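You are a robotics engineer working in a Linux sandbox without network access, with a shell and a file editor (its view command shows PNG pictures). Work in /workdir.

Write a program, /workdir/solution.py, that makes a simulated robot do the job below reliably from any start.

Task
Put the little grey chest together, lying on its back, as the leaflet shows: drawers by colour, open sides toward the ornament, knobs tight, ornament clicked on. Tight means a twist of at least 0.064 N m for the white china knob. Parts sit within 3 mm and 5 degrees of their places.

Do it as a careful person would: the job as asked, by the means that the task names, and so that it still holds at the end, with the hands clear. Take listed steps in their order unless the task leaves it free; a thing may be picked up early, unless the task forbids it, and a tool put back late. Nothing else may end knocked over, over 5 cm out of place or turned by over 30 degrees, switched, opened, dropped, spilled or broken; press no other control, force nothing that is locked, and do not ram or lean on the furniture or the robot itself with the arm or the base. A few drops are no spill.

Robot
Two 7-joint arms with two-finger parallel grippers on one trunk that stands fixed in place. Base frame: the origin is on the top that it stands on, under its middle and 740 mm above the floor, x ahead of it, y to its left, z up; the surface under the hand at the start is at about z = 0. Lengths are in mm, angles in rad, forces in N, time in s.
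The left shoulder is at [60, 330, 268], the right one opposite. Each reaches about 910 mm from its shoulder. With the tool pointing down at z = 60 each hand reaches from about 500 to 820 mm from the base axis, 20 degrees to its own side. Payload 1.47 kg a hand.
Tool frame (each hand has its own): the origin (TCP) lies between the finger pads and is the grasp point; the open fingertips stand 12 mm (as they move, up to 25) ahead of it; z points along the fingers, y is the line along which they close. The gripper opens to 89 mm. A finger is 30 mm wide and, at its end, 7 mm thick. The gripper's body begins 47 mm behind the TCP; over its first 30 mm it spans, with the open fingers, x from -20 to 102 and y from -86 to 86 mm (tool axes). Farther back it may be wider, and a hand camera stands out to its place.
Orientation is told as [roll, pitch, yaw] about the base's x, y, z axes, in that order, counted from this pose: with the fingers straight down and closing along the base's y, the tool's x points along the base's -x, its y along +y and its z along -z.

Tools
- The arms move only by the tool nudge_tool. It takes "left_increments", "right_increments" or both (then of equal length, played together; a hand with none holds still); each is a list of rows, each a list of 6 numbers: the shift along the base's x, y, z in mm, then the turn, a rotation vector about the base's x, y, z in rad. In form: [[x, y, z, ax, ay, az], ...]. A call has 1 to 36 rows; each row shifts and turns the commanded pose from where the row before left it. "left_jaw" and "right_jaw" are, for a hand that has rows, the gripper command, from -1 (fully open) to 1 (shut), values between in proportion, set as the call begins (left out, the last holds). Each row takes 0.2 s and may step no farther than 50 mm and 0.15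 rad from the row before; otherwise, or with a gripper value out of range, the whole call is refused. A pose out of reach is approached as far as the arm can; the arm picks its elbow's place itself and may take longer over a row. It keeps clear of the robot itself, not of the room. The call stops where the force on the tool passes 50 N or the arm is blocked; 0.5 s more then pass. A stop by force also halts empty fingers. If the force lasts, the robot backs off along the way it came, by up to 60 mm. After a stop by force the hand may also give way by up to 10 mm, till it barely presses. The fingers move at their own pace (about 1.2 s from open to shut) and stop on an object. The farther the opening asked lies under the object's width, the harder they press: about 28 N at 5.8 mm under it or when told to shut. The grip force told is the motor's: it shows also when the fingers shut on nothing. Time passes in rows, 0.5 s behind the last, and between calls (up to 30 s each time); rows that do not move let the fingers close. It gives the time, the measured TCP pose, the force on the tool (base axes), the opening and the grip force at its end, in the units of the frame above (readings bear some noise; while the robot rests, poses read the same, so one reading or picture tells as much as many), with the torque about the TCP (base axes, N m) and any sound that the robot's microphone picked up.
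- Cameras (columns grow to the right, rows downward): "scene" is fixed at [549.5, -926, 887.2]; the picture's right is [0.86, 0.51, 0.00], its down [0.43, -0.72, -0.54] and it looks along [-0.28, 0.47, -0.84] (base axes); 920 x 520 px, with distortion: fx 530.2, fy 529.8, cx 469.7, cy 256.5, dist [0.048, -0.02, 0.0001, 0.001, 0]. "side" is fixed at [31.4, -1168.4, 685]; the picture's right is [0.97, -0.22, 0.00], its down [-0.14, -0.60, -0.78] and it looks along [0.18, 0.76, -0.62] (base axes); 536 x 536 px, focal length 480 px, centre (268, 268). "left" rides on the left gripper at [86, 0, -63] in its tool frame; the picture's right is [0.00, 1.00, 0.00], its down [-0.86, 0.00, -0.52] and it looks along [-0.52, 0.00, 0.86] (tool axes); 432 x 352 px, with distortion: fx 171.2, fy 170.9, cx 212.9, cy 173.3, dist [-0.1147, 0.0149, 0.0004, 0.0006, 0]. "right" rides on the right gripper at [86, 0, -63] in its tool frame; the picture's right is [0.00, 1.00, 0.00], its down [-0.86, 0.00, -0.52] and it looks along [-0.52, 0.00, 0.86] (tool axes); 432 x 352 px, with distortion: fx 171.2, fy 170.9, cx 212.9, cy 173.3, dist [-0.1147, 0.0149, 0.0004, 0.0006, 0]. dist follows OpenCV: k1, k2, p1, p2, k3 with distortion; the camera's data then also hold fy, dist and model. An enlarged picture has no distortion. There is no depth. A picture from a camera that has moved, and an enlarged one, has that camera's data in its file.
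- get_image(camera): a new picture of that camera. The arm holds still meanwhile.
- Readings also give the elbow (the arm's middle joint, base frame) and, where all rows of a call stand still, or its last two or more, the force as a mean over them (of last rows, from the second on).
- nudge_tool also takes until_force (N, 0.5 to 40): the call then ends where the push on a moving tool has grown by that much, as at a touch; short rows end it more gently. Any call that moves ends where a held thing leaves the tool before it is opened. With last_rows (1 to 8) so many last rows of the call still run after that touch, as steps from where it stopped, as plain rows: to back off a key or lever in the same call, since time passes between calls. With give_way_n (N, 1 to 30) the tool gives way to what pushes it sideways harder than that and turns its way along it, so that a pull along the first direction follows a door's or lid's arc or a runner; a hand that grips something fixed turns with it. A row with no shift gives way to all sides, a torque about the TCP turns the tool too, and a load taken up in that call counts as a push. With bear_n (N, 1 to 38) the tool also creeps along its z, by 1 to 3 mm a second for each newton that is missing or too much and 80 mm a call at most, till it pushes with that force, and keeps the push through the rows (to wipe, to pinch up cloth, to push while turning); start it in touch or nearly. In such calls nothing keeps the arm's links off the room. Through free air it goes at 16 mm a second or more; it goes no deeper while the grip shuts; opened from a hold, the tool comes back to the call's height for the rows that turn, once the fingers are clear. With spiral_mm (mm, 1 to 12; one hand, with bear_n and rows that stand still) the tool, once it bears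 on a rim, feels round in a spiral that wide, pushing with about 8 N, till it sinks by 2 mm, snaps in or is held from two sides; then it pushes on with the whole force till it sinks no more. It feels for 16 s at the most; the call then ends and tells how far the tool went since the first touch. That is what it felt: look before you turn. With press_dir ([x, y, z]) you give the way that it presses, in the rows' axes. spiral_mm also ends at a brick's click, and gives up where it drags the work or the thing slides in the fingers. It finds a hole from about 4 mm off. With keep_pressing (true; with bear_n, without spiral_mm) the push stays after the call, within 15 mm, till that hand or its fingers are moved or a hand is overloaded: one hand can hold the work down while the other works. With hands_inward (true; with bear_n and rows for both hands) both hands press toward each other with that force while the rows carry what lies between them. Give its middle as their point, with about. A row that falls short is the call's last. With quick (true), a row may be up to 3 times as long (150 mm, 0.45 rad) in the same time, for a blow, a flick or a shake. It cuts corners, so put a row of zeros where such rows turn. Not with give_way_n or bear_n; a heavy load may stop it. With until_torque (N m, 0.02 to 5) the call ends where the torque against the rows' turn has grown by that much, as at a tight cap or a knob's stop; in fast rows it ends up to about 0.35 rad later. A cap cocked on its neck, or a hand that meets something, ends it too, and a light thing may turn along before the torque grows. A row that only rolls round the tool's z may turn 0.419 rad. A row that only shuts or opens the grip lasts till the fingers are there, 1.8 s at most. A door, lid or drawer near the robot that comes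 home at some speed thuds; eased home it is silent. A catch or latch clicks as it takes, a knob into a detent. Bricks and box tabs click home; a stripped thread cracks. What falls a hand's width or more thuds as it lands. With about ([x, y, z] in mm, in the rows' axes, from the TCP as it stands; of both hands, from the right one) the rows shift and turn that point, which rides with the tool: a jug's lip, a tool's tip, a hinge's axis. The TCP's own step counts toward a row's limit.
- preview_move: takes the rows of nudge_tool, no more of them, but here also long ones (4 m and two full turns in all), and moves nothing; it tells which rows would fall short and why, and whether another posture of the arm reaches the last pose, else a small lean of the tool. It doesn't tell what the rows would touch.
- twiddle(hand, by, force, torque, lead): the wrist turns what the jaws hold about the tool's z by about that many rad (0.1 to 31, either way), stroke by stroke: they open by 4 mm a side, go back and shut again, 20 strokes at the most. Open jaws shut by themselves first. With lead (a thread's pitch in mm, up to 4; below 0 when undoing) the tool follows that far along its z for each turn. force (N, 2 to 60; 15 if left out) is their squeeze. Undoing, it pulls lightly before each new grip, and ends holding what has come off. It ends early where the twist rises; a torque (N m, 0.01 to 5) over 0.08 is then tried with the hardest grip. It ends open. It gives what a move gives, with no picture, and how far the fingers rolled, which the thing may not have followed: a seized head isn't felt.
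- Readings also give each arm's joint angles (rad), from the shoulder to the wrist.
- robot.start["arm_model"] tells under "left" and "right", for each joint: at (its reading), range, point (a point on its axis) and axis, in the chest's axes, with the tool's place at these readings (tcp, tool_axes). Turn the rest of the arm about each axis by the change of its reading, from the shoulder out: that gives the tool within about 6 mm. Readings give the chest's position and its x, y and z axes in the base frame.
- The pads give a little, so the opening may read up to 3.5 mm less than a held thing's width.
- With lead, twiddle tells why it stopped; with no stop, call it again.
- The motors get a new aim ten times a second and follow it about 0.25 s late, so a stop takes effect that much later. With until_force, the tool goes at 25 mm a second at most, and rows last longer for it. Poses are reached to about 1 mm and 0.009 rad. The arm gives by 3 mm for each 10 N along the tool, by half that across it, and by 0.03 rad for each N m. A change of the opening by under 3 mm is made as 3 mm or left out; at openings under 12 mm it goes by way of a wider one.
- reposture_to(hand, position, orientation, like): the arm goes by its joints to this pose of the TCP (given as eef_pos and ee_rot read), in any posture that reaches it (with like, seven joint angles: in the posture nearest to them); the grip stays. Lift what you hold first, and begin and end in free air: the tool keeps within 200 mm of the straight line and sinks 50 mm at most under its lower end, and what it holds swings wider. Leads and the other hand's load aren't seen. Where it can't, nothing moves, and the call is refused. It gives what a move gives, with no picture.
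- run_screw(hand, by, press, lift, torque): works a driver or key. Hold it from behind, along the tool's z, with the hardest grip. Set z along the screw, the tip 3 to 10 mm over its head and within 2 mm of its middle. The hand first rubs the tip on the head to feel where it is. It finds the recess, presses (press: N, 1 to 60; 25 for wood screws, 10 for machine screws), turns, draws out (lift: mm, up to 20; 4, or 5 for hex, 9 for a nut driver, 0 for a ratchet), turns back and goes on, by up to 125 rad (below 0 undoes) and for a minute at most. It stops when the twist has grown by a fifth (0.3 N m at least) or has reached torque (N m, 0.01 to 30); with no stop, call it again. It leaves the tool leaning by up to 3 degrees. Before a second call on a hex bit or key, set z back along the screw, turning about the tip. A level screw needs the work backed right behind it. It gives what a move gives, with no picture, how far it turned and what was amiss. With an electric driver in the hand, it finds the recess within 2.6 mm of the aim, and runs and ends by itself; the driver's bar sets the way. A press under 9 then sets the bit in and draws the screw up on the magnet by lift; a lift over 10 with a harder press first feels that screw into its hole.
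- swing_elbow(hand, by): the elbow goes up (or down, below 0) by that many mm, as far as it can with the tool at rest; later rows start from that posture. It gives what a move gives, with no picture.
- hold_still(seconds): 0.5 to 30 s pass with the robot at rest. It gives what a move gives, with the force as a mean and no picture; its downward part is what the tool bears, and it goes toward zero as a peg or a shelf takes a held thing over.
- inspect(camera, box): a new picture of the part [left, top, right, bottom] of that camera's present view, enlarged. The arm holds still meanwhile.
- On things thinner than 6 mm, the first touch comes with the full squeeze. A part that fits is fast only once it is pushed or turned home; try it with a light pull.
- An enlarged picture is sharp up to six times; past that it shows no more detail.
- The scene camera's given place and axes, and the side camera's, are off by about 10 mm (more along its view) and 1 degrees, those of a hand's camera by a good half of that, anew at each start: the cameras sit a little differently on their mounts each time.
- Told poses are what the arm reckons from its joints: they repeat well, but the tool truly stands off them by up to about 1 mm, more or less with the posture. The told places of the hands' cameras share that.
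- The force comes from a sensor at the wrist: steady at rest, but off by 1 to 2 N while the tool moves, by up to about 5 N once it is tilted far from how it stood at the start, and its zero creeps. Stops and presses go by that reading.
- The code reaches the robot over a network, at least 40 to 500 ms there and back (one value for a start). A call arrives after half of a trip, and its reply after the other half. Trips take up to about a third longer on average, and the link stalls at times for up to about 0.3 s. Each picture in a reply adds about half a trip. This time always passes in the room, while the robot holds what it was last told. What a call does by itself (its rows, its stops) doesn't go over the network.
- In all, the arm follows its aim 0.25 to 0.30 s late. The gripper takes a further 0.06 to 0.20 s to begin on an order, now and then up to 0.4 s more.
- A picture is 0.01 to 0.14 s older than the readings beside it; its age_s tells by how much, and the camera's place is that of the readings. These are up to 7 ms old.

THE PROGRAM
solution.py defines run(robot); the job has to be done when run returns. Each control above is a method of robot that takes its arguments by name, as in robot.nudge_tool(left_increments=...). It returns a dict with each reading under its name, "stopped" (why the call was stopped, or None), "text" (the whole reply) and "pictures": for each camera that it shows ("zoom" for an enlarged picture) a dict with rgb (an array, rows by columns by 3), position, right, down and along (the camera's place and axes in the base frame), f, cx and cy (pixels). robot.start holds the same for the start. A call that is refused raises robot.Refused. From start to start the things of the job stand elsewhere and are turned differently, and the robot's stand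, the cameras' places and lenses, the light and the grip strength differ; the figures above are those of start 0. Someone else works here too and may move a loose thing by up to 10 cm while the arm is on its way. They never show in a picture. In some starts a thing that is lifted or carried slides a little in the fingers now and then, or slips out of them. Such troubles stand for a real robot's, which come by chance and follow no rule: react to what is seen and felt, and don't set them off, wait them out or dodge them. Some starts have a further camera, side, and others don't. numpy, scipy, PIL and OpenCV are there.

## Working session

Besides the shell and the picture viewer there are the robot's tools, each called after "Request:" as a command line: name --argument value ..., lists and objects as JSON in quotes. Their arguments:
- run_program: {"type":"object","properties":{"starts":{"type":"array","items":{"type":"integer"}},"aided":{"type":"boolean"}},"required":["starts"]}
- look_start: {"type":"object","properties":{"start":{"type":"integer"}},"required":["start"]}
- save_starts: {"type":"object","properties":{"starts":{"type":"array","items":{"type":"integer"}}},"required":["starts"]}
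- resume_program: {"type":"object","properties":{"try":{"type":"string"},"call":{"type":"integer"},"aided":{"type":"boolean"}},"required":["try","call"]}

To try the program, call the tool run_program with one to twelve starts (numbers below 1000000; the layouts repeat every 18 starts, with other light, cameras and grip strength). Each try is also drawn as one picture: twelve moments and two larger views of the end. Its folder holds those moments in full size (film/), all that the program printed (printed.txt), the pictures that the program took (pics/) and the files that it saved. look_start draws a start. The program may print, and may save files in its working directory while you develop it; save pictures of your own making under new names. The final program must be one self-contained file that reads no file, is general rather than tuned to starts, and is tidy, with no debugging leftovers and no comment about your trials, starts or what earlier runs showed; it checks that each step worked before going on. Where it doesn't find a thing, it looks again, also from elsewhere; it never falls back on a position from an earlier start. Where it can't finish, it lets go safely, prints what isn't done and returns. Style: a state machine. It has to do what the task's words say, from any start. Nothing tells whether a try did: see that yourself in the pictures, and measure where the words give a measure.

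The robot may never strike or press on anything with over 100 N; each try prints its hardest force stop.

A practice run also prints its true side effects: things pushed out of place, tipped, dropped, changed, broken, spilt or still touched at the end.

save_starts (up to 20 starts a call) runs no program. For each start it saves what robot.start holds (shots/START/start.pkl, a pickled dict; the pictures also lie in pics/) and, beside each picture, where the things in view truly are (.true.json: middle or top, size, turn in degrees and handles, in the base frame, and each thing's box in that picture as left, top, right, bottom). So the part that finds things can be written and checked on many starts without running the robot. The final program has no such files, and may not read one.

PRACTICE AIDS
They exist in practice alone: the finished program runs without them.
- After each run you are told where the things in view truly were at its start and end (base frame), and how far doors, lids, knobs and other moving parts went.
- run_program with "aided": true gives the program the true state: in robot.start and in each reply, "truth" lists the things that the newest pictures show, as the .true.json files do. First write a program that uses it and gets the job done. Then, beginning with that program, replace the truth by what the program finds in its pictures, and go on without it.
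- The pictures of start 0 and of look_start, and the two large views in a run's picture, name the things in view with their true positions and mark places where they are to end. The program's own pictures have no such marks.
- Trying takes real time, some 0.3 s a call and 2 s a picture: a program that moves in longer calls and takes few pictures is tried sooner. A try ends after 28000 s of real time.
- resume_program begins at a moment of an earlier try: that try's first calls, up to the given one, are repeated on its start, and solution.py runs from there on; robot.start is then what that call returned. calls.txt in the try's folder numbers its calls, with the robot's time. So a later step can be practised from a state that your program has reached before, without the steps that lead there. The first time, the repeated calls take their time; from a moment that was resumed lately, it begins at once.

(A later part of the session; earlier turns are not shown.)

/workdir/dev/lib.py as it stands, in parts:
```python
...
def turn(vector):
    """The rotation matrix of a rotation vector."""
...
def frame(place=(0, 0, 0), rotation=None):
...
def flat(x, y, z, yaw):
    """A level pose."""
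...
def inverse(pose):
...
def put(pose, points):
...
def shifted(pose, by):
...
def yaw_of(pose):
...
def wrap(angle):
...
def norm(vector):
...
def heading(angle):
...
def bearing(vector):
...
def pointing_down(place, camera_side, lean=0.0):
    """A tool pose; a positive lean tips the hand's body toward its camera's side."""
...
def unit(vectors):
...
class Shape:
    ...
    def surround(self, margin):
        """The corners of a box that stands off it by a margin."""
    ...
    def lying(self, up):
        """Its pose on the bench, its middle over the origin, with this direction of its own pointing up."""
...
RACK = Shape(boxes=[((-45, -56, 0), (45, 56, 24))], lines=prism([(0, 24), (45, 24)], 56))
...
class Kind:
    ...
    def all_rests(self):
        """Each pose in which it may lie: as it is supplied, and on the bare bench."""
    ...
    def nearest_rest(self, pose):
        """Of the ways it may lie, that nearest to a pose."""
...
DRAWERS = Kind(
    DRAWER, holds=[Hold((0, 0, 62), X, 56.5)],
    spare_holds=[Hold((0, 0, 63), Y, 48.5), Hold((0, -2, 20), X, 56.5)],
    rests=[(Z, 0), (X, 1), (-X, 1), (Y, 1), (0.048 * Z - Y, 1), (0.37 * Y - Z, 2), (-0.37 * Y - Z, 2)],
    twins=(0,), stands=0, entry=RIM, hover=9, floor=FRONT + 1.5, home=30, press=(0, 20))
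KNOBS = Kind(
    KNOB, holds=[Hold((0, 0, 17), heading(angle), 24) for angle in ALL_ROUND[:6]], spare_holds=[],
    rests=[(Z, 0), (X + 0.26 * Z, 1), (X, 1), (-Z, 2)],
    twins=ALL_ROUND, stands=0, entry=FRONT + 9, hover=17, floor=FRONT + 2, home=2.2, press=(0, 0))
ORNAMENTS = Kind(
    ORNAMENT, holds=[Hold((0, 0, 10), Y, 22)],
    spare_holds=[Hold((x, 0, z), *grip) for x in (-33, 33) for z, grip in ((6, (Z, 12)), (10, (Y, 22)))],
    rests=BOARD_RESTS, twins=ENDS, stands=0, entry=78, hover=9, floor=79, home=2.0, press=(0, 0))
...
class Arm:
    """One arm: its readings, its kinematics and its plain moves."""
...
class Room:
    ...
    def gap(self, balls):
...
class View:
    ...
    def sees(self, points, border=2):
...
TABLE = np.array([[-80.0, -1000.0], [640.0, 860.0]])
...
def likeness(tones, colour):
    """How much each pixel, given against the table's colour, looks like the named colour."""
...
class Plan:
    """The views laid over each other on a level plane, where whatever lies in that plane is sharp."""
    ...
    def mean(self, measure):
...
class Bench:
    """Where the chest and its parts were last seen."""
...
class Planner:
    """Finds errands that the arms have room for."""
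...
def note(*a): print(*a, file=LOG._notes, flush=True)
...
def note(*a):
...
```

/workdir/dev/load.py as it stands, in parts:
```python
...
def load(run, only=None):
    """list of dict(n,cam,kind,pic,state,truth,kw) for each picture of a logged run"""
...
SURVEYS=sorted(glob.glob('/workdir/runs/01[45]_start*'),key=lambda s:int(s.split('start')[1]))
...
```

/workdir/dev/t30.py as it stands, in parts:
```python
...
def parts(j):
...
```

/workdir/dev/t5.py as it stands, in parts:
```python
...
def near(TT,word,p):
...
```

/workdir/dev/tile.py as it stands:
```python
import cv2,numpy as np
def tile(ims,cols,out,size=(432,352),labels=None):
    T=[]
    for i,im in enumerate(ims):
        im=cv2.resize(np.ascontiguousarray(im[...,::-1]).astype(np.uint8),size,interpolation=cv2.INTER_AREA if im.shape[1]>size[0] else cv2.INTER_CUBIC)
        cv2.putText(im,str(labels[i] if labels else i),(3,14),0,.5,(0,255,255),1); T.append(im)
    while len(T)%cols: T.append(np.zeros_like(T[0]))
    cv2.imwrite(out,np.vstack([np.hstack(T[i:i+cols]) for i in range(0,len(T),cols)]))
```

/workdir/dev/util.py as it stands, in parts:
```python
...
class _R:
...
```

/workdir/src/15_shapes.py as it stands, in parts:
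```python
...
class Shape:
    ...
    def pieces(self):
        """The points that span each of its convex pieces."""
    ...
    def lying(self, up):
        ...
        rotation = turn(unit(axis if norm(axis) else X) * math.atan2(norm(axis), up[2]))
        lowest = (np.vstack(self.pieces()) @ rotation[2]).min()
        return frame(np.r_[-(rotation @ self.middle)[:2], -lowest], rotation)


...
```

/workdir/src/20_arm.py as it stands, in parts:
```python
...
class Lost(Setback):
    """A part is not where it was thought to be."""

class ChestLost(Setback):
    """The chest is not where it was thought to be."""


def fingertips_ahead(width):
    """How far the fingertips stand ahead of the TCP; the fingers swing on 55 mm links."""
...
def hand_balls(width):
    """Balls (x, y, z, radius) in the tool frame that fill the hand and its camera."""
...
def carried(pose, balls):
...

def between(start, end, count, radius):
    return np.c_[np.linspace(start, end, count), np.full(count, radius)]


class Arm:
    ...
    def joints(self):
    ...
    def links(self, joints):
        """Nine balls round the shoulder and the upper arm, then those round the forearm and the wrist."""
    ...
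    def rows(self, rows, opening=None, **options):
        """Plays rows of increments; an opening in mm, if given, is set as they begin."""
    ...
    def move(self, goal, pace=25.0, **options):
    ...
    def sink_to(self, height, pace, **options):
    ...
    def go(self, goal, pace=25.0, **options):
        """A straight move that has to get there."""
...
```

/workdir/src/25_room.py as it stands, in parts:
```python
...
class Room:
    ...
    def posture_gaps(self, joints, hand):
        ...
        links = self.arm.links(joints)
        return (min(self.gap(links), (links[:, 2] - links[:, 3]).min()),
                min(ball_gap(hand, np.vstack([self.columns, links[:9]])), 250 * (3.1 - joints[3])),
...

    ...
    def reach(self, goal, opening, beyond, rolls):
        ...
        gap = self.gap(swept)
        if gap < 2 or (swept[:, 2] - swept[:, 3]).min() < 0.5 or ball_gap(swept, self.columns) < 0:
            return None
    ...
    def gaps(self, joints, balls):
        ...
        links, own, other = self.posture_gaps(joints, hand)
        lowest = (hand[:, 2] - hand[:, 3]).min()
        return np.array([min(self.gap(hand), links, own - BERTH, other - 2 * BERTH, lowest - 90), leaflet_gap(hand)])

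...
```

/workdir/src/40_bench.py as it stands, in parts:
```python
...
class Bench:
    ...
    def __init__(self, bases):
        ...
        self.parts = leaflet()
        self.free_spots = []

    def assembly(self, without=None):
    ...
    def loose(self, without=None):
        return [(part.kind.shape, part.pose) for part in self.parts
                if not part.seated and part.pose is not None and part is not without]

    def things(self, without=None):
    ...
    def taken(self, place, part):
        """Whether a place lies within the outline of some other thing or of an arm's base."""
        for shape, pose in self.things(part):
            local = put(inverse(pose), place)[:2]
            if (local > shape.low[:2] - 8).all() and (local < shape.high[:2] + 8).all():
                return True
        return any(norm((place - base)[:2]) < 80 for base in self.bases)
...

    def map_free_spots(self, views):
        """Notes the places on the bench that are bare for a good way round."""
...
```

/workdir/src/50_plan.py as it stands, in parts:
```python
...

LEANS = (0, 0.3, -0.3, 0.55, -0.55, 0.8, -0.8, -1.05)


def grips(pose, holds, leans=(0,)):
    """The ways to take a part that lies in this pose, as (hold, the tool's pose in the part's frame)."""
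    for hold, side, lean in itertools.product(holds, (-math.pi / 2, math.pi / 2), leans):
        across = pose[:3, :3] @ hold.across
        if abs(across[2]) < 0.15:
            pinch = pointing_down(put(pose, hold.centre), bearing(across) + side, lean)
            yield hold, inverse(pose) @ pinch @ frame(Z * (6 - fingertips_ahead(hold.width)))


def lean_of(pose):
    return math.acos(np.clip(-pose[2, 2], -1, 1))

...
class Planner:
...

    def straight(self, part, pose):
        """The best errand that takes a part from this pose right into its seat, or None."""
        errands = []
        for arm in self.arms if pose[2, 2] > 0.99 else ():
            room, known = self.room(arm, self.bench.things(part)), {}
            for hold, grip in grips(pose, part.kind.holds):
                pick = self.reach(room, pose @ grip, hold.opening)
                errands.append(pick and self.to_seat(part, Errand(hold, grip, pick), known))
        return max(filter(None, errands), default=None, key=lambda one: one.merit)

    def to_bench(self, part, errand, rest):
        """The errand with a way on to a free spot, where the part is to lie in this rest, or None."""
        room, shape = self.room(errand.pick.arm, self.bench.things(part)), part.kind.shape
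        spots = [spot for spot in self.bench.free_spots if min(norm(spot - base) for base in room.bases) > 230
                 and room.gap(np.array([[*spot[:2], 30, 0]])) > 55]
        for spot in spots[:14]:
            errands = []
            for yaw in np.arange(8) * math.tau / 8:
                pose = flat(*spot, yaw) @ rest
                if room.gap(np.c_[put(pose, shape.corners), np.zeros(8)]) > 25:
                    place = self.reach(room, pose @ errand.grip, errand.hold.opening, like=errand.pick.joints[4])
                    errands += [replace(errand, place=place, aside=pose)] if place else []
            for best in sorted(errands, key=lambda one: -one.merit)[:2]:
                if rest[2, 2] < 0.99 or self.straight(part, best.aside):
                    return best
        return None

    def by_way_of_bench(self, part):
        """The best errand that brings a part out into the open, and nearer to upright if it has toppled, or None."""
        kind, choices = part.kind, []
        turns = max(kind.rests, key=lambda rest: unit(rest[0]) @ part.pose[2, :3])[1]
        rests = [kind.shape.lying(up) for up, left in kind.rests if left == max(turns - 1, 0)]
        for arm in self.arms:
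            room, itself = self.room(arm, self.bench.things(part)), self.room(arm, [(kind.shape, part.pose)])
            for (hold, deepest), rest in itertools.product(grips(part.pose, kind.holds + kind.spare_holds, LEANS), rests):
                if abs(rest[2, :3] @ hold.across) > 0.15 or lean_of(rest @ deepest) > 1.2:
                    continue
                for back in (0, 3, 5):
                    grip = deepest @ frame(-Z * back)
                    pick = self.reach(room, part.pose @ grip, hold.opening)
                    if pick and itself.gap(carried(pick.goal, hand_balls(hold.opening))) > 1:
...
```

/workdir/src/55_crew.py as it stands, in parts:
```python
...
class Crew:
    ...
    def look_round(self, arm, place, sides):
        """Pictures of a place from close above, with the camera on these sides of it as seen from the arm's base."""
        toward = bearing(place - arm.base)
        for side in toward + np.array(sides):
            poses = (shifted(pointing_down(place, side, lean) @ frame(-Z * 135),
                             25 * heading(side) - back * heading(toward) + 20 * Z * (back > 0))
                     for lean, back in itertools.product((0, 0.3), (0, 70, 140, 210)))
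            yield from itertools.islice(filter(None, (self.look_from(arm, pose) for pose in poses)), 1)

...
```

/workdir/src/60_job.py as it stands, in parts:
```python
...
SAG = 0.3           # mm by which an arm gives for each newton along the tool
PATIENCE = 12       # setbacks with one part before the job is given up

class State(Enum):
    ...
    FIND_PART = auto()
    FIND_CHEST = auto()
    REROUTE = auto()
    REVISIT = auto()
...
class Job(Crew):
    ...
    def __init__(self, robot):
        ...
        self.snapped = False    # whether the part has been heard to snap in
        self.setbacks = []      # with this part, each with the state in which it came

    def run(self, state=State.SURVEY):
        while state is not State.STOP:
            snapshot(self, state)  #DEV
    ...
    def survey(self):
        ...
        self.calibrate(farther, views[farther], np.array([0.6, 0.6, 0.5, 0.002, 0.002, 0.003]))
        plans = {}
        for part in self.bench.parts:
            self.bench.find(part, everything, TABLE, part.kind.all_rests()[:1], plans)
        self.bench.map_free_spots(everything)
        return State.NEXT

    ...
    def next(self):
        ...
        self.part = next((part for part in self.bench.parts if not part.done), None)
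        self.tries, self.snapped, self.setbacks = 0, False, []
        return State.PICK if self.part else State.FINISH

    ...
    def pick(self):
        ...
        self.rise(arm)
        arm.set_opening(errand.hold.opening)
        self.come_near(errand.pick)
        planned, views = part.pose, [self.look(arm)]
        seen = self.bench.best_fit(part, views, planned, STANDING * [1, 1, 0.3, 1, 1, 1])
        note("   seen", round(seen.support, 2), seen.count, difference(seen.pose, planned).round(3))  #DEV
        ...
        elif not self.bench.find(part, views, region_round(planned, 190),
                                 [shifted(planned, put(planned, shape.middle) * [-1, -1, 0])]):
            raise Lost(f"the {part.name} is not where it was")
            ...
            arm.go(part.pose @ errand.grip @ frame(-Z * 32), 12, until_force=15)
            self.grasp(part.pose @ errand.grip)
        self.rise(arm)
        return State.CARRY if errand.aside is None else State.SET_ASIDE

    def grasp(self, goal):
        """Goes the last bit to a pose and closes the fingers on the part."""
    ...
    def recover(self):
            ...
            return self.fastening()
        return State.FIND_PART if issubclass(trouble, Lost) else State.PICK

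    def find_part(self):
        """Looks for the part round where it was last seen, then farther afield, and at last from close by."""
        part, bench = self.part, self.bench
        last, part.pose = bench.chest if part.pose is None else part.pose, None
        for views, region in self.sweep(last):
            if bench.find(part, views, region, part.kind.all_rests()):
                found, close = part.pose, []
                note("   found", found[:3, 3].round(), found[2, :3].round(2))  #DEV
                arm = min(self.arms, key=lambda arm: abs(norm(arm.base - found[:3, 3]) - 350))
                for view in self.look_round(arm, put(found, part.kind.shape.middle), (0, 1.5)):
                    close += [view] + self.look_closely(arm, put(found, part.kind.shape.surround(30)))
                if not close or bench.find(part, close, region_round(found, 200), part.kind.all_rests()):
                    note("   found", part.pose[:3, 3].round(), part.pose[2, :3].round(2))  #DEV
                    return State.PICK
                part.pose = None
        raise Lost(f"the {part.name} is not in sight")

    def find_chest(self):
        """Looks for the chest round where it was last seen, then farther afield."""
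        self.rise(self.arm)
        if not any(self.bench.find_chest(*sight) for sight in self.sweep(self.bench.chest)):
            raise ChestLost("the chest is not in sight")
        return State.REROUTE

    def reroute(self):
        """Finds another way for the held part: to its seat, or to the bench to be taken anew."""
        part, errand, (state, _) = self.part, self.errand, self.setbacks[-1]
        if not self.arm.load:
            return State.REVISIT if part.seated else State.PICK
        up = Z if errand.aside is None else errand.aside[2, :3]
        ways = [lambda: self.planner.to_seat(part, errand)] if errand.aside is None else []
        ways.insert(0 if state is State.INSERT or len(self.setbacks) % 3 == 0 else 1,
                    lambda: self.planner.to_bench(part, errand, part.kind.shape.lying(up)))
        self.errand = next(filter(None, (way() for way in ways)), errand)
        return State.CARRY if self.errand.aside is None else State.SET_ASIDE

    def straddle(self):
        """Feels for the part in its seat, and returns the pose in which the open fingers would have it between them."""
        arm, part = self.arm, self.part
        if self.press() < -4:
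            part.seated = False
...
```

```bash
cd /workdir; python - <<'E'
from dev.ed import *
# ---- bench
sub('40_bench.py','''        self.free_spots = []
''','''        self.rack = None
        self.floor_plan = self.bare = None
''','''        return [(part.kind.shape, part.pose) for part in self.parts
                if not part.seated and part.pose is not None and part is not without]
''','''        return [(RACK, self.rack)] * (self.rack is not None) + [
            (part.kind.shape, part.pose) for part in self.parts
            if not part.seated and part.pose is not None and part is not without]
''','''            if (local > shape.low[:2] - 8).all() and (local < shape.high[:2] + 8).all():
''','''            if shape is not RACK and (abs(local - shape.middle[:2]) < shape.half[:2] + 8).all():
''','''"""Whether a place lies within the outline of some other thing or of an arm's base."""''','''"""Whether a place lies within the outline of the chest, of another part or of an arm's base."""''')
s=open('src/40_bench.py').read(); s=s[:s.index('    def map_free_spots')]+'''    def find_all(self, views):
        """Finds the parts as they are supplied, the rack under the dividers, and where the bench is bare."""
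        plans = {}
        for part in self.parts:
            self.find(part, views, TABLE, part.kind.all_rests()[:1], plans)
        racked = [part.pose for part in self.parts if part.kind.stands and part.pose is not None]
        if len(racked) == 3:
            self.rack = flat(*np.mean(racked, axis=0)[:2, 3], 0, yaw_of(racked[0]))
        self.floor_plan = Plan(views, 0, TABLE, 5)
        bare = self.floor_plan.mean(lambda tones: likeness(tones, "table")) > 0.45
        self.bare = (ndimage.distance_transform_edt(bare) - ndimage.distance_transform_edt(~bare)) * self.floor_plan.cell
        self.floor_plan.layers = None

    def openness(self, points):
        """How far round each point the bench was bare at first; below zero where something lay."""
        cells = (points[:, :2] - self.floor_plan.origin) / self.floor_plan.cell
        return ndimage.map_coordinates(self.bare, cells.T[::-1], order=1, mode="nearest")

    def free_spots(self):
        """The places that were bare for a good way round, those in easy reach first."""
        spots = self.floor_plan.places[::6, ::6][self.bare[::6, ::6] > 35]
        spots = spots[(abs(spots[:, 0] - 290) < 190) & (abs(spots[:, 1]) < 700)]
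        return sorted(spots, key=lambda spot: norm(spot - [300, 0, 0]))
'''
s=s.replace("        self.floor_plan.layers = None\n","        self.floor_plan.layers = None  #DEV\n")
open('src/40_bench.py','w').write(s)
# ---- planner
between('50_plan.py','def grips(','def lean_of','''def grips(pose, holds, leans=(0,)):
    """The ways to take a part that lies in this pose, as (hold, the tool's pose in the part's frame)."""
    for hold, side, lean in itertools.product(holds, (1, -1), leans):
        across = side * pose[:3, :3] @ hold.across
        if abs(across[2]) < 0.8:
            along = unit(across[2] * across - Z)
            pinch = frame(put(pose, hold.centre), np.c_[np.cross(across, along), across, along] @ turn(Y * -lean))
            yield hold, inverse(pose) @ pinch @ frame(Z * (6 - fingertips_ahead(hold.width)))


''')
s=open('src/50_plan.py').read(); s=s[:s.index('    def straight(')]+'''    def straight(self, part, pose):
        """The best errand that takes a part from this pose right into its seat, or None."""
        errands = []
        for arm in self.arms:
            room, known = self.room(arm, self.bench.things(part)), {}
            for hold, grip in grips(np.eye(4), part.kind.holds):
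                pick = lean_of(pose @ grip) < STEEPEST and self.reach(room, pose @ grip, hold.opening)
                errands.append(pick and self.to_seat(part, Errand(hold, grip, pick), known))
        return max(filter(None, errands), default=None, key=lambda one: one.merit)

    def takes(self, part, pose, left):
        """Grips in which a part can be turned from a pose to a rest with so many turns left, as (merit, errand, rest)."""
        kind = part.kind
        rests = [kind.shape.lying(up) for up, turns in kind.rests if turns == left]
        for arm in self.arms:
            room, itself = self.room(arm, self.bench.things(part)), self.room(arm, [(kind.shape, pose)])
            for (hold, deepest), rest in itertools.product(grips(pose, kind.holds + kind.spare_holds, LEANS), rests):
                leans = np.array([lean_of(pose @ deepest), lean_of(rest @ deepest)])
                if abs(rest[2, :3] @ hold.across) > 0.15 or leans.max() > STEEPEST:
                    continue
                for back in (0, 3, 5):
                    grip = deepest @ frame(-Z * back)
                    hand = carried(pose @ grip, hand_balls(hold.opening))
                    pick = itself.gap(hand) > 1 and self.reach(room, pose @ grip, hold.opening)
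                    if pick:
                        clutter = np.clip(hand[:, 3] - self.bench.openness(hand), 0, 40) @ (hand[:, 2] < 120) / len(hand)
                        cost = 8 * leans @ leans + back + 8 * (hold in kind.spare_holds) + clutter
                        yield pick.merit - cost, Errand(hold, grip, pick), rest
                        break

    def to_bench(self, part, errand, rest):
        """The errand with a way on to a free spot, where the part can lie in this rest and be taken on from, or None."""
        bench, shape, turns = self.bench, part.kind.shape, part.kind.nearest_rest(rest)[1]
        room = self.room(errand.pick.arm, bench.things(part))
        spots = [spot for spot in bench.free_spots() if min(norm(spot - base) for base in room.bases) > 230
                 and room.gap(np.array([[*spot[:2], 30, 0]])) > 55]
        for spot in spots[:6] + spots[6:60:5]:
            errands = []
            for pose in (flat(*spot, yaw) @ rest for yaw in np.arange(8) * math.tau / 8):
                balls = carried(pose, shape.balls())
                if room.gap(balls) > 17 and bench.openness(balls).min() > 5:
                    place = self.reach(room, pose @ errand.grip, errand.hold.opening, like=errand.pick.joints[4])
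                    errands += [replace(errand, place=place, aside=pose)] if place else []
            for best in sorted(errands, key=lambda one: -one.merit)[:3]:
                if (any(take[1].pick.merit > 5 for take in self.takes(part, best.aside, turns - 1)) if turns
                        else self.straight(part, best.aside)):
                    return best
        return None

    def by_way_of_bench(self, part, left):
        """The best errand that puts a part out in the open, in a rest with so many turns left, or None."""
        takes = sorted(self.takes(part, part.pose, left), key=lambda take: -take[0])
        return next(filter(None, (self.to_bench(part, errand, rest) for _, errand, rest in takes[:8])), None)

    def errand(self, part):
        """How to take a part to its seat or, failing that, as near to upright in the open as it can be brought."""
        errand = self.straight(part, part.pose)
        for left in range(3 if not errand else 1 if errand.pick.merit < 5 else 0):
            detour = self.by_way_of_bench(part, left)
            if detour and (not errand or detour.pick.merit > errand.pick.merit + 15):
                return detour
        if not errand:
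            self.failed.clear()
            raise Cramped(f"no hand has room to take the {part.name}")
        return errand

    def drags(self, part):
        """Ways to draw a part clear of its neighbours, the best first, as (the reach to just over its top, the shift)."""
        shape, pose, ways = part.kind.shape, part.pose, []
        axis = np.argmax(abs(pose[2, :3]) / shape.half)
        normal = pose[:3, axis] * np.sign(pose[2, axis])
        spot = put(pose, shape.middle) + normal * shape.half[axis]
        level = bearing(np.cross(normal, Z) if normal[2] < 0.97 else pose[:3, axis - 1])
        rooms = [self.room(arm, self.bench.things(part)) for arm in self.arms]
        for shift in (DRAG * heading(level + k * math.tau / 8) for k in range(8)):
            corners = put(pose, shape.corners) + shift
            gaps = [rooms[0].gap(np.r_[corner, 0][None]) for corner in corners]
            merit = (np.minimum(gaps, 40).mean() + np.clip(self.bench.openness(corners), -40, 40).mean() / 2
                     - 2 * abs(normal @ shift))
            goals = [pointing_down(spot + 16 * Z, level + side, lean) @ frame(-Z * fingertips_ahead(0))
                     for side, lean in itertools.product(np.arange(4) * math.tau / 4, (0, 0.5, -0.5))]
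            reaches = (self.reach(room, goal, 0, [shifted(goal, shift - 16 * Z)]) for goal in goals for room in rooms)
            best = max(filter(None, reaches), default=None, key=lambda reach: reach.merit - 20 * lean_of(reach.goal))
            ways += [(merit, best, shift)] if best else []
        return [way[1:] for way in sorted(ways, key=lambda way: -way[0])]
'''
s=s.replace('''LEANS = (0, 0.3, -0.3, 0.55, -0.55, 0.8, -0.8, -1.05)
''','''LEANS = (0, 0.3, -0.3, 0.55, -0.55, 0.8, -0.8, -1.05)
STEEPEST = 1.2      # the tool's greatest lean from straight down
DRAG = 40.0         # how far a part is drawn over the bench at a time
''')
open('src/50_plan.py','w').write(s)
sub('20_arm.py','''class ChestLost(''','''class Cramped(Setback):
    """No hand has room to take a part where it lies."""


class ChestLost(''')
# ---- crew
sub('55_crew.py','''        toward = bearing(place - arm.base)
        for side in toward + np.array(sides):
            poses = (shifted(pointing_down(place, side, lean) @ frame(-Z * 135),
                             25 * heading(side) - back * heading(toward) + 20 * Z * (back > 0))
''','''        toward = bearing(place - arm.base)
        easier = heading(toward) * np.sign(330 - norm((place - arm.base)[:2]))
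        for side in toward + np.array(sides):
            poses = (shifted(pointing_down(place, side, lean) @ frame(-Z * 135),
                             25 * heading(side) + back * easier + 20 * Z * (back > 0))
''')
# ---- job
sub('60_job.py','''        plans = {}
        for part in self.bench.parts:
            self.bench.find(part, everything, TABLE, part.kind.all_rests()[:1], plans)
        self.bench.map_free_spots(everything)
''','''        self.bench.find_all(everything)
''','''    FIND_CHEST = auto()
''','''    DRAG = auto()
    FIND_CHEST = auto()
''','''[-1, -1, 0])]):''','''[-1, -1, 0])], {}):''','''            self.grasp(part.pose @ errand.grip)
        self.rise(arm)
''','''            self.grasp(part.pose @ errand.grip)
        if lean_of(arm.aim) > 0.25:
            arm.move(shifted(arm.aim, 70 * Z), 14)
        self.rise(arm)
''','''        self.setbacks = []      # with this part, each with the state in which it came
''','''        self.setbacks = []      # with this part, each with the state in which it came
        self.examined = None    # the part's pose as it was last made out from all round
        self.asides = self.drags = 0    # how often it has been set aside and dragged
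''','''        self.tries, self.snapped, self.setbacks = 0, False, []
''','''        self.tries = self.asides = self.drags = 0
        self.snapped, self.setbacks = False, []
''','''        arm.set_opening(errand.hold.opening)
        return State.PICK
''','''        arm.set_opening(errand.hold.opening)
        self.asides += 1
        return State.PICK if self.asides < PATIENCE else State.FINISH
''','''        return State.FIND_PART if issubclass(trouble, Lost) else State.PICK
''','''        if trouble is Cramped:
            return State.DRAG if part.pose is self.examined else State.FIND_PART
        return State.FIND_PART if trouble is Lost or state is State.DRAG else State.PICK
''','PATIENCE = 12       # setbacks with one part','PATIENCE = 12       # setbacks or detours with one part')
between('60_job.py','    def find_part(self):','    def find_chest(self):','''    def find_part(self):
        """Looks for the part round where it was last seen, then farther afield; likely places are seen from close by."""
        part, bench, passed = self.part, self.bench, []
        last, part.pose = bench.chest if part.pose is None else part.pose, None
        for views, region in self.sweep(last):
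            for _, guess in itertools.islice(bench.candidates(part, views, region, part.kind.all_rests(), {}, 0.65), 4):
                place = put(guess.pose, part.kind.shape.middle)
                if all(norm(place - other) > 25 for other in passed):
                    passed.append(place)
                    if self.examine(guess.pose, [view for view in views if view.sees(place[None])[0]]):
                        return State.PICK
        part.pose = last
        raise Lost(f"the {part.name} is not in sight")

    def examine(self, guess, wide):
        """Adds pictures from all round a guessed pose to these, and tells whether they show the part."""
        part, close = self.part, []
        place = put(guess, part.kind.shape.middle)
        for arm in sorted(self.arms, key=lambda arm: abs(norm(arm.base - place) - 350)):
            if len(close) < 2:
                self.rise(arm)
                arm.set_opening(89)
                for view in self.look_round(arm, place, (0, 1.5, 3.0, -1.5)):
                    if view.sees(place[None])[0]:
                        wide.append(view)
                        close += self.look_closely(arm, put(guess, part.kind.shape.surround(25)))
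        found = bool(wide) and self.bench.make_out(part, wide, close, guess)
        note("   examined", found, len(wide), len(close), place.round(), found and put(part.pose, part.kind.shape.middle).round(1), found and part.pose[2, :3].round(2))  #DEV
        self.examined = part.pose
        return found

    def drag(self):
        """Puts the shut fingers on a part that no hand has room to take, and draws it clear of its neighbours."""
        ways = self.planner.drags(self.part)
        if not ways:
            raise Lost(f"no hand gets at the {self.part.name}")
        reach, shift = ways[self.drags // 2 % len(ways)]
        note("   drag", len(ways), reach.arm.name, reach.goal[:3, 3].round(), shift.round())  #DEV
        arm = self.arm = reach.arm
        self.drags += 1
        self.rise(arm)
        arm.set_opening(0)
        self.come_near(reach)
        with self.following(reach):
            arm.go(reach.goal, 8, until_force=6)
        arm.sink_to(max(reach.goal[2, 3] - 45, fingertips_ahead(0) + 1), 1.5, until_force=3)
        arm.rows([np.zeros(6)] * 3 + [np.r_[shift / 16, 0, 0, 0]] * 16, bear_n=5, press_dir=[0, 0, -1])
        arm.sink_to(reach.near[2, 3], 10)
        self.part.pose = shifted(self.part.pose, shift)
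        return State.FIND_PART

''')
E
python dev/build.py lib; cd dev; cat t10.py | head -40
```

```text
2011 lines
from t5 import *
from util import _R
for run in SURVEYS[int(sys.argv[1])::2]:
    B=Bench([np.array([60,330,0.]),np.array([60,-330,0.])]); B.chest,poses,B.free_spots,start=pickle.load(open(run+'/bench.pkl','rb'))
    for p,q in zip(B.parts,poses): p.pose=q
    arms=[Arm(_R(start),n) for n in('left','right')]; PL=Planner(arms,B); t=time.time()
    s=f'{run[-2:]} ({B.chest[0,3]:.0f},{B.chest[1,3]:.0f}) '
    def ways(arm,a,b,part,held):
        arm.reply=dict(start); arm.reply[arm.name+'_joint angles']=a
        balls=hand_balls(40)
        if held is not None: balls=np.vstack([balls,np.c_[put(held,part.kind.shape.corners),np.zeros(8)]])
        w=next(PL.room(arm,B.things(part)).ways(b,balls),None)
        return 'X' if w is None else '' if len(w)==1 else 'v'
    at={a:PL.parked[a] for a in arms}
    for p in B.parts:
        for _ in range(2):
            try: e=PL.errand(p)
            except Setback as x: s+=f'[NONE {p.name} {p.pose[:2,3].round()}] '; break
            a=e.pick.arm; w=ways(a,at[a],e.pick.joints,p,None)+ways(a,e.pick.joints,e.place.joints,p,inverse(e.grip)); at={x:PL.parked[x] for x in arms}; at[a]=e.place.joints
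            f=lambda r: f'{r.merit:.0f}'+('*' if abs(r.joints[4])>2 else '' if r.joints[4]==0 else "'")
            s+=a.name[0]+f(e.pick)+'/'+f(e.place)+w
            if e.aside is None: s+=' '; break
            s+=f'[{p.pose[0,3]:.0f},{p.pose[1,3]:.0f} l{lean_of(e.pick.goal):.2f}]>'; p.pose=e.aside
        p.seated=True
    print(s,f't{time.time()-t:.0f}',flush=True)
```

```bash
cd /workdir/dev; cat t9.py; cat t5.py | head -30; ls ../runs | tr '\n' ' '
```

```text
from t5 import *
from util import _R
N=[]
lib.note=lambda *a: N.append(a)
for run in SURVEYS[int(sys.argv[1])::2]:
    es,V,TT=views(run); t=time.time()
    B=Bench([np.array([60,330,0.]),np.array([60,-330,0.])]); B.find_chest(V); plans={}
    s=run[-2:]+' '; low={}
    for p in B.parts:
        if not B.find(p,V,TABLE,p.kind.all_rests()[:1],plans): s+=f'MISSING {p.name} '; continue
        a=N[-1][2][0]; k=p.name.split()[-1]; low[k]=min(low.get(k,(9,9)),(a[0],a[1]),key=sum)
        if p.kind is not ORNAMENTS:
            tt,d=near(TT,{'white':'knob','wood':'divider'}.get(p.colour,p.colour),p.pose)
            if d>6: s+=f'OFF {p.name} {d:.0f} '
            if p.kind is DRAWERS and abs(wrap(yaw_of(p.pose)-np.radians(tt['yaw'])))>.1: s+=f'YAW {p.name} '
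    B.map_free_spots(V); s+=f'{low} t{time.time()-t:.0f}'
    pickle.dump((B.chest,[p.pose for p in B.parts],B.free_spots,es[0]['start']),open(run+'/bench.pkl','wb'))
    print(s.replace('np.float64',''),flush=True)
from util import *
from t4 import tp,err
import sys
def near(TT,word,p):
    c=[t for t in TT if word in t['name']]
    t=min(c,key=lambda t:np.hypot(*(np.array(t['centre'][:2])-p[:2,3])))
    return t,np.hypot(*(np.array(t['centre'][:2])-p[:2,3]))
def views(run):
    es=[e for e in load(run) if e['cam']!='scene']; M=pickle.load(open(run+'/mounts.pkl','rb'))
    return es,[mkview(e,M[e['cam']]) for e in es],alltruth(es)
def best(V,p,n=3):
    c=p[:3,3]+[0,0,20]
    W=[v for v in V if v.sees(c[None],15)[0]]
    return sorted(W,key=lambda v:norm(v.pose[:3,3]-c))[:n]
if __name__=='__main__':
  for run in SURVEYS[int(sys.argv[1])::2]:
    es,V,TT=views(run); t=time.time(); s=run[-2:]
    P=Plan(V,70)
    for col in ['pink','yellow','green','teal','blue','purple']:
        c=P.match(DRAWER,np.eye(4),col,np.arange(0,3.14,.13),2)
        if not c: s+=f' {col} NONE'; continue
        tt,d=near(TT,col,c[0][1])
        fs=[fit(best(V,c[0][1]),DRAWER,c[0][1]@flat(0,0,0,k*np.pi/2)) for k in range(4)]; fs.sort(key=lambda f:-f.evidence)
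        e=wrap(yaw_of(fs[0].pose)-np.radians(tt['yaw']))
        s+=f' {col[:2]} {c[0][0]:.2f}/{c[1][0] if len(c)>1 else 0:.2f} s{fs[0].support:.2f}/{fs[1].support:.2f}'+(f' BAD{d:.0f}' if d>6 else '')+(f' YAW{e:.2f}' if abs(e)>.1 else '')
    P=Plan(V,22); c=P.match(KNOB,np.eye(4),'white',[0],9); s+='\n   kn'
    for a,p in c:
        tt,d=near(TT,'knob',p); f=fit(best(V,p),KNOB,p); s+=f' {a:.2f}({f.support:.2f})'+('x' if d>6 else '')
    P=Plan(V,74)
    for sh,w in((LONG_DIVIDER,'long'),(SHORT_DIVIDER,'short')):
002_start6 003_start1 004_start0 005_start6 006_start6 007_start6 008_start6 009_start6 010_start6 011_start6 012_start6 013_start10 014_start18 014_start19 014_start20 014_start21 014_start22 014_start23 014_start24 014_start25 014_start26 015_start27 015_start28 015_start29 015_start30 015_start31 015_start32 015_start33 015_start34 015_start35 016_start38 016_start42 016_start46 016_start53 017_start46 018_start38 018_start42 018_start46 018_start53 019_start0 019_start3 020_start37 020_start39 020_start40 020_start48 021_start39 022_start41 022_start43 022_start44 022_start45 022_start47 022_start49 022_start50 022_start51 023_start0 023_start12 023_start13 023_start16 023_start3 023_start5 023_start7 023_start9 
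```

```bash
cd /workdir/dev; cat > t9.py <<'E'
from t5 import *
from util import _R
for run in SURVEYS[int(sys.argv[1])::2]:
    es,V,TT=views(run); V=[v for v in V if v.pose[2,3]>350]; t=time.time()
    B=Bench([np.array([60,330,0.]),np.array([60,-330,0.])]); B.find_chest(V); B.find_all(V)
    s=run[-2:]+' '
    for p in B.parts:
        if p.pose is None: s+=f'MISSING {p.name} '; continue
        if p.kind is not ORNAMENTS:
            tt,d=near(TT,{'white':'knob','wood':'divider'}.get(p.colour,p.colour),p.pose)
            if d>6: s+=f'OFF {p.name} {d:.0f} '
            if p.kind is DRAWERS and abs(wrap(yaw_of(p.pose)-np.radians(tt['yaw'])))>.1: s+=f'YAW {p.name} '
    pickle.dump((B.chest,[p.pose for p in B.parts],B.rack,B.floor_plan,B.bare,es[0]['start']),open(run+'/bench.pkl','wb'))
    print(s,len(B.free_spots()),f't{time.time()-t:.0f}',flush=True)
E
cat > benches.py <<'E'
from t5 import *
from util import _R
def bench_of(run):
    B=Bench([np.array([60,330,0.]),np.array([60,-330,0.])]); B.chest,poses,B.rack,B.floor_plan,B.bare,start=pickle.load(open(run+'/bench.pkl','rb'))
    for p,q in zip(B.parts,poses): p.pose=q
    arms=[Arm(_R(start),n) for n in('left','right')]
    return B,arms,Planner(arms,B),start
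E
python - <<'E'
s=open('t10.py').read()
a=s.index("    B=Bench("); b=s.index("    s=f'{run")
s=s[:a]+"    B,arms,PL,start=bench_of(run); t=time.time()\n"+s[b:]
s=s.replace("from t5 import *","from benches import *")
open('t10.py','w').write(s)
E
export OMP_NUM_THREADS=1; (python t9.py 0 > /tmp/a.txt &  python t9.py 1 > /tmp/b.txt; wait); cat /tmp/a.txt /tmp/b.txt | tr '\n' ';'; echo;  (python t10.py 0 > /tmp/a.txt &  python t10.py 1 > /tmp/b.txt; wait); cat /tmp/a.txt /tmp/b.txt
```

```text
18  142 t29;20  214 t26;22  111 t26;24  111 t25;26  107 t24;28  220 t20;30 OFF long divider 8 OFF right short divider 9 OFF left short divider 8 OFF yellow drawer's knob 8 OFF pink drawer's knob 520 MISSING purple drawer's knob MISSING blue drawer's knob MISSING teal drawer's knob  223 t25;32  228 t25;34  108 t24;19  230 t29;21  210 t26;23  216 t26;25  237 t25;27  184 t24;29  196 t20;31  113 t24;33  194 t25;35  231 t24;
18 (371,-373) r-6/27v r8/27 r28/28 r21/17 r23/26'[102,-208 l0.55]>r28/28 r28/28 r28/4 r12*/27 r-6/28 r20/21 r28/28 r28/28[141,-430 l0.55]>r28/28 r28/6 r28/28 r28/28 r28/28  t10
20 (289,209) r21/28v r21/28 r28/28 l28/28 l28/28[140,471 l0.30]>l28/28 l24/15*v l28/28 l28/28 l3/13 l28/28 l28/28 r28/28 l28/28v l28/28 r28/28 l28/28v  t6
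22 (322,-251) r-3/28 r11/28 r28/28 r28/28 l26'/28v[112,-217 l0.30]>r28/28v l28/28v[429,-93 l0.00]>r28/28v l28/28v[345,-40 l0.00]>r28/27 l28/28vv l28/28 r28/28 r28/25[185,-365 l0.80]>r28/28 r28/28[219,-493 l0.30]>r28/28 r28/28 r15*/28 r28/28 r28/28  t14
24 (320,-399) r-10/28 r4/28 r25/28 r28/4 l28/28v[221,-240 l0.00]>r28/28 r28/22 r28/9*v l28/28v[106,-172 l0.00]>r28/28 r17/24 r26/15 r10/28 r28/24 r28/3 r28/28 r28/28[120,-463 l0.55]>r28/27 r28/28  t13
26 (324,-245) r7/28 r21/28 r25/28 l28/28v l21/25v r27/28v l28/28v r28/28 r28/28 r12/28[152,-386 l0.55]>l28/28v r28/28 r28/28[166,-452 l0.55]>r28/28 r28/28 r15*/28 r28/28[273,-404 l0.30]>r28/28 r9/28v  t15
28 (310,32) r21/28 r21/28 r28/28 l28/28 r28/28v l26/28v l28/28 l20/28 l-3/28 r28/28[89,-46 l0.30]>l28/28v l28/28 l28/28 l28/28 r28/28 r15*/28vv r28/28  t12
19 (289,203) r20/28v r21/28 r28/28 l28/28 l15*/15* l24/28v l28/28 l17/28 l28/15*v l28/28 l28/28 r24'/24'vv[45,111 l0.30]>l28/28v l20/28 r26'/26'v[92,219 l0.30]>l28/28v r28/28v r16/28  t9
21 (270,201) r21/28v r21/28 r28/28 l28/28 l28/28[219,373 l0.30]>r28/28 l28/28v l28/28 l10*/15*v l28/15*vv l28/28 l25/28 l28/28 l28/28 r27/28v r28/28vv l24/15'v[158,-236 l0.30]>l22/28  t7
23 (289,28) r21/28v r21/28 r28/28 l28/28 r28/28v l23/28v l28/28 l28/23'[215,329 l0.80]>l28/28 l28/28 l28/28 l28/28 l28/28 l28/28 r28/28 l28/18v[193,-319 l0.30]>r28/28 l28/28v  t10
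25 (354,123) r21/28v r21/28 r28/28 l25/28 l28/28[192,323 l0.80]>l28/28 l28/28 l28/28[275,346 l0.30]>l28/28 l28/28[179,441 l0.55]>l28/28 l27/28 l28/28 l28/28 l28/28 l28/28 l28/28 l28/28 l25/28  t10
27 (310,-23) r21/28 r21/28 r28/28 r27/28 r12/28 l28/28v r28/28v r28/28 l28/28 l27/28 r15*/28 l28/28v l28/28 l28/28 l28/28 r15*/28v  t6
29 (320,86) r21/28 r21/28 r28/28 l28/28 r28/28v l27/28v l21/28 r21/28v l24/28v r28/28 l28/28v l28/28 r28/28 l28/28v r6*/28 r28/24'[159,-414 l0.55]>l28/28v  t6
31 (263,-243) r5/10 r18/-2 r28/27 r28/25 r28/28 l28/28v l14/21 l28/28v l28/28 r21/28 r28/28 r28/28[264,-431 l0.30]>r28/28 r9/23'[148,-386 l0.55]>l28/21v r13/28[62,-426 l0.55]>l28/28v r28/28 r28/28  t15
33 (307,-65) r12/28 r21/28 r28/28 r28/28 l28/28v l28/28 r28/28v r28/28 l1/28v r12*/28 l21/28v l28/28 l28/28[217,-331 l0.30]>r28/28v l28/28v l28/28 r18/28  t16
35 (389,50) r21/28v r21/28 r28/28 l19/28 r28/28v l23/28v l28/28 l26/24'[203,284 l0.80]>r28/28v l17/27v l28/28 r28/28 l28/28v l28/28 l28/28 l28/28 r16/-1*[69,-233 l0.80]>l28/28v  t8Traceback (most recent call last):
  File "/workdir/dev/t10.py", line 15, in <module>
    try: e=PL.errand(p)
           ~~~~~~~~~^^^
  File "/workdir/dev/lib.py", line 1359, in errand
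    errand = self.straight(part, part.pose)
  File "/workdir/dev/lib.py", line 1309, in straight
    pick = lean_of(pose @ grip) < STEEPEST and self.reach(room, pose @ grip, hold.opening)
                   ~~~~~^~~~~~
ValueError: matmul: Input operand 0 does not have enough dimensions (has 0, gufunc core with signature (n?,k),(k,m?)->(n?,m?) requires 1)
```

```bash
cd /workdir/dev; cat > t42.py <<'E'
from benches import *
rng=np.random.default_rng(int(sys.argv[3]) if len(sys.argv)>3 else 0)
def about(p,shape,rot): return p@frame(shape.middle,turn(rot))@frame(-shape.middle)
def sample(B,PL,p,mode):
    shape=p.kind.shape; room=PL.room(PL.arms[0],B.things(p))
    if mode in('lean','out'):
        nb=B.parts[B.parts.index(p)+1].pose; s=np.sign(put(inverse(p.pose),nb[:3,3])[1])
        if mode=='lean':
            q=about(p.pose,shape,-s*X*np.radians(43)); return shifted(q,put(p.pose,[0,s*9,38])-put(q,shape.middle))
        q=about(p.pose,shape,s*X*np.radians(112)); return shifted(q,put(p.pose,[0,-s*27,15])-put(q,shape.middle))
    for _ in range(300):
        up=[u for u,t in p.kind.rests if t>0 and not(abs(u[0])==1 and p.kind not in(DRAWERS,KNOBS)) and not(p.kind is DRAWERS and t==2)]
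        q=flat(*(p.pose[:2,3]+rng.normal(0,55,2)),0,rng.uniform(0,6.28))@shape.lying(up[rng.integers(len(up))])
        b=carried(q,shape.balls()); b[:,3]=0
        if room.gap(b)>0 and b[:,0].max()<490 and b[:,0].min()>-40 and min(np.hypot(*(b[:,:2]-a.base[:2]).T).min() for a in PL.arms)>65: return q
modes={'board':[(0,'lean'),(0,'out'),(0,'flat'),(1,'lean'),(1,'flat'),(2,'flat')],'drawer':[(k,'r') for k in range(3,9)],'knob':[(k,'r') for k in range(9,16)]}[sys.argv[2]]
for run in SURVEYS[int(sys.argv[1])::2]:
    if run.endswith('30'): continue
    s=run[-2:]+' '; t=time.time()
    for k,mode in modes:
        B,arms,PL,start=bench_of(run)
        for p in B.parts[:k]: p.seated=True
        p=B.parts[k]; p.pose=sample(B,PL,p,mode); s+=f'| {mode[:2]} '
        if p.pose is None: continue
        for _ in range(6):
            try: e=PL.errand(p)
            except Setback as x: s+=f'NONE{put(p.pose,p.kind.shape.middle)[:2].round().astype(int).tolist()}d{len(PL.drags(p))} '; break
            s+=e.pick.arm.name[0]+f'{e.pick.merit:.0f}'+('*' if abs(e.pick.joints[4])>2 else '')
            if e.aside is None: s+=' '; break
            p.pose=e.aside; s+=f'>{p.kind.nearest_rest(p.pose)[1]}'
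    print(s,f't{time.time()-t:.0f}',flush=True)
E
export OMP_NUM_THREADS=1; (timeout 570 python t42.py 0 board > /tmp/a.txt 2>&1 &  timeout 570 python t42.py 1 board > /tmp/b.txt 2>&1; wait); cat /tmp/a.txt /tmp/b.txt
```

```text
18 | le r-11>0r28 | ou NONE[482, -682]d5 | fl NONE[390, -809]d8 | le NONE[408, -668]d5 | fl NONE[390, -776]d8 | fl NONE[306, -694]d6  t30
20 | le l9>0r28 | ou r-6>1l28>0r28 | fl NONE[382, -109]d6 | le NONE[396, -9]d5 | fl NONE[344, -140]d7 | fl NONE[407, -127]d8  t61
22 | le r-13>0r28 | ou r-36>1l28>0r28 | fl | le NONE[398, -545]d5 | fl NONE[384, -682]d8 | fl NONE[392, -679]d8  t20
24 | le r-23>0r28 | ou r-44>1l28>0r28 | fl | le NONE[418, -667]d5 | fl NONE[416, -794]d8 | fl NONE[289, -709]d8  t20
26 | le r-15>0r28 | ou r-39>1r15*>0r28 | fl | le NONE[357, -488]d5 | fl NONE[228, -463]d3 | fl NONE[288, -568]d7  t38
28 | le r9>0l28 | ou r-13>1r28>0l28 | fl | le NONE[373, -201]d5 | fl NONE[295, -275]d6 | fl NONE[338, -377]d7  t17
32 | le l5>0l28 | ou l-11>1l28>0l28 | fl NONE[349, -164]d8 | le NONE[352, -17]d5 | fl NONE[261, -35]d7 | fl NONE[322, -94]d5  t106
34 | le r5>0r28 | ou r-41>1l28>0r28 | fl NONE[311, -504]d6 | le NONE[379, -581]d5 | fl NONE[403, -481]d8 | fl NONE[294, -522]d7  t23
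19 | le l9>0r28 | ou l-11>1l28>0l28 | fl NONE[381, -133]d7 | le NONE[379, -23]d5 | fl NONE[344, -133]d8 | fl NONE[395, -228]d8  t122
21 | le l5>0l28 | ou r-0>1l28>0r28 | fl | le NONE[377, -63]d5 | fl NONE[330, -168]d7 | fl NONE[190, -55]d7  t67
23 | le r9>0l28 | ou r-27>1l28>0r28 | fl | le NONE[394, -196]d5 | fl NONE[412, -360]d8 | fl NONE[442, -306]d8  t61
25 | le r6>0l28 | ou r-2>1l28>0l28 | fl | le NONE[403, -147]d5 | fl NONE[311, -177]d6 | fl NONE[282, -173]d8  t41
27 | le r11>0r28 | ou r3>1l28>0r28 | fl | le NONE[378, -287]d5 | fl NONE[407, -188]d7 | fl NONE[354, -416]d8  t30
29 | le r9>0l28 | ou r3>1l28>0r19>0l28 | fl NONE[389, -336]d6 | le NONE[376, -236]d5 | fl NONE[269, -177]d8 | fl NONE[281, -181]d7  t43
31 | le r-2>0l28 | ou r-31>1l28>0l28 | fl NONE[352, -685]d8 | le NONE[377, -530]d5 | fl NONE[310, -620]d5 | fl NONE[285, -612]d7  t12
33 | le l4>0l28 | ou r3>1l28>0l28 | fl NONE[381, -252]d8 | le NONE[374, -374]d5 | fl NONE[355, -239]d8 | fl NONE[365, -246]d8  t37
35 | le r10>0r28 | ou r-14>1r28>0r28 | fl NONE[392, -356]d8 | le NONE[405, -233]d5 | fl NONE[392, -416]d8 | fl NONE[287, -365]d8  t71
```

```bash
cd /workdir; python - <<'E'
from dev.ed import *
sub('50_plan.py','''STEEPEST = 1.2      # the tool's greatest lean from straight down
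''','''STEEPEST = (1.2, 1.65)      # the tool's greatest lean from straight down to take a part, and to put it down
''','DRAG = 40.0         #','DRAG = 40.0                 #','lean_of(pose @ grip) < STEEPEST and','lean_of(pose @ grip) < STEEPEST[0] and',
'leans.max() > STEEPEST:','(leans > STEEPEST).any():','''                for back in (0, 3, 5):
                    grip = deepest @ frame(-Z * back)
                    hand = carried(pose @ grip, hand_balls(hold.opening))
                    pick = itself.gap(hand) > 1 and self.reach(room, pose @ grip, hold.opening)
''','''                for back in (0, 2, 3.5, 5.5):
                    grip = deepest @ frame(-Z * back)
                    hand, shut = (carried(pose @ grip, hand_balls(width)) for width in (hold.opening, hold.width))
                    pick = (lowest(shut) > 0 and lowest(carried(rest @ grip, hand_balls(hold.width))) > 1
                            and itself.gap(hand) > 1 and self.reach(room, pose @ grip, hold.opening))
''')
sub('20_arm.py','''def between(''','''def lowest(balls):
    return (balls[:, 2] - balls[:, 3]).min()


def between(''')
sub('25_room.py','(links[:, 2] - links[:, 3]).min()','lowest(links)','(swept[:, 2] - swept[:, 3]).min()','lowest(swept)','''        lowest = (hand[:, 2] - hand[:, 3]).min()
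''','','lowest - 90','lowest(hand) - 90')
sub('15_shapes.py','''        lowest = (np.vstack(self.pieces()) @ rotation[2]).min()
        return frame(np.r_[-(rotation @ self.middle)[:2], -lowest], rotation)''','''        foot = (np.vstack(self.pieces()) @ rotation[2]).min()
        return frame(np.r_[-(rotation @ self.middle)[:2], -foot], rotation)''')
E
python dev/build.py lib; cd dev; python - <<'E'
s=open('t42.py').read()
s=s.replace("[0,-s*27,15]","[0,-s*27,7.2]").replace("[0,s*9,38])","[40*(mode=='lean2'),s*9,38])").replace("if mode in('lean','out')","if mode in('lean','out','lean2')").replace("if mode=='lean':","if mode!='out':").replace("(1,'lean'),","(1,'lean2'),").replace("[(0,'lean'),","[").replace("rng.normal(0,55,2)","rng.normal(0,90 if k<3 else 55,2)")
open('t42.py','w').write(s)
E
export OMP_NUM_THREADS=1; (timeout 570 python t42.py 0 board > /tmp/a.txt 2>&1 &  timeout 570 python t42.py 1 board > /tmp/b.txt 2>&1; wait); cat /tmp/a.txt /tmp/b.txt
```

```text
2015 lines
18 | ou NONE[482, -682]d5 | fl r19>1l28>0r28 | le r2>0r28 | fl r23>2l28>1r28>0r28 | fl r24>1r4>0r28  t9
20 | ou NONE[492, -28]d5 | fl NONE[385, 83]d6 | le l-24>0l28 | fl l21>1r28>0l28 | fl r28>1l28>0r28  t8
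22 | ou r-63>1l24>0r28 | fl r28>1l28>0r28 | le r-0*>0r28 | fl r-31>1r8>0r18 | fl r11>1r25>0l28  t10
24 | ou NONE[494, -660]d5 | fl r26>1l28>0r28 | le r6>0r28 | fl r11>1r28>0r28 | fl r28>1r28>0r28  t8
26 | ou r-46>1l28>0r28 | fl | le r12>0l28 | fl r28>1r8>0l28 | fl r23>1r26>0r28  t8
28 | ou r1>1l26>0r6 | fl NONE[369, -120]d2 | le r10>0l28 | fl l16>1r26>0l28 | fl l27>1r8>0r6  t7
32 | ou l1>1r28>0l28 | fl l28>1r28>0l28 | le l12>0r28 | fl l28>1r28>0r28 | fl l28>1r28>0l28  t8
34 | ou r-28>1r28>0r28 | fl NONE[335, -442]d8 | le r-2*>0r28 | fl r17>1r28>0r28 | fl r19>1r28>0r28  t7
19 | ou l-1>1l28>0l28 | fl l28>1l28>0l28 | le l10>0l28 | fl l22>1r28>0r28 | fl l28>1l28>0l28  t9
21 | ou r-2>1l24>0r28 | fl l28>1l28>0r28 | le l14>0r28 | fl r28>1r24>0l28 | fl l28>1l28>0r28  t10
23 | ou NONE[491, -211]d5 | fl r28>1l28>0l28 | le l-10>0r28 | fl r28>1r28>0r28 | fl r17>1l28>0l28  t13
25 | ou r-22>1l28>0l28 | fl r9>1l28>0l28 | le r16>0l28 | fl r19>1l25>0l28 | fl r26>1r2>0l28  t9
27 | ou r-3>1r20>0r28 | fl r19>1r28>0r28 | le r16>0r28 | fl r-9>1r28>0l28 | fl r28>1r7>0r-2  t8
29 | ou r-5>1l28>0r28 | fl r-5>1l26>0l28 | le r16>0l28 | fl l17>1r18>0r-2 | fl l28>1r26>0l28  t10
31 | ou r-33>1l28>0l28 | fl r10>1l28>0l28 | le r0*>0l28 | fl r13>1r19>0r28 | fl NONE[357, -396]d6  t9
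33 | ou r-2>1l20>0l28 | fl r28>1l20>0l28 | le l11>0l28 | fl r24>1r28>0r-3 | fl r28>1r28>0r-3  t7
35 | ou NONE[481, -228]d5 | fl r19>1l28>0r28 | le r16>0r28 | fl r4>1r26>0r28 | fl r28>1r26>0r26  t15
```

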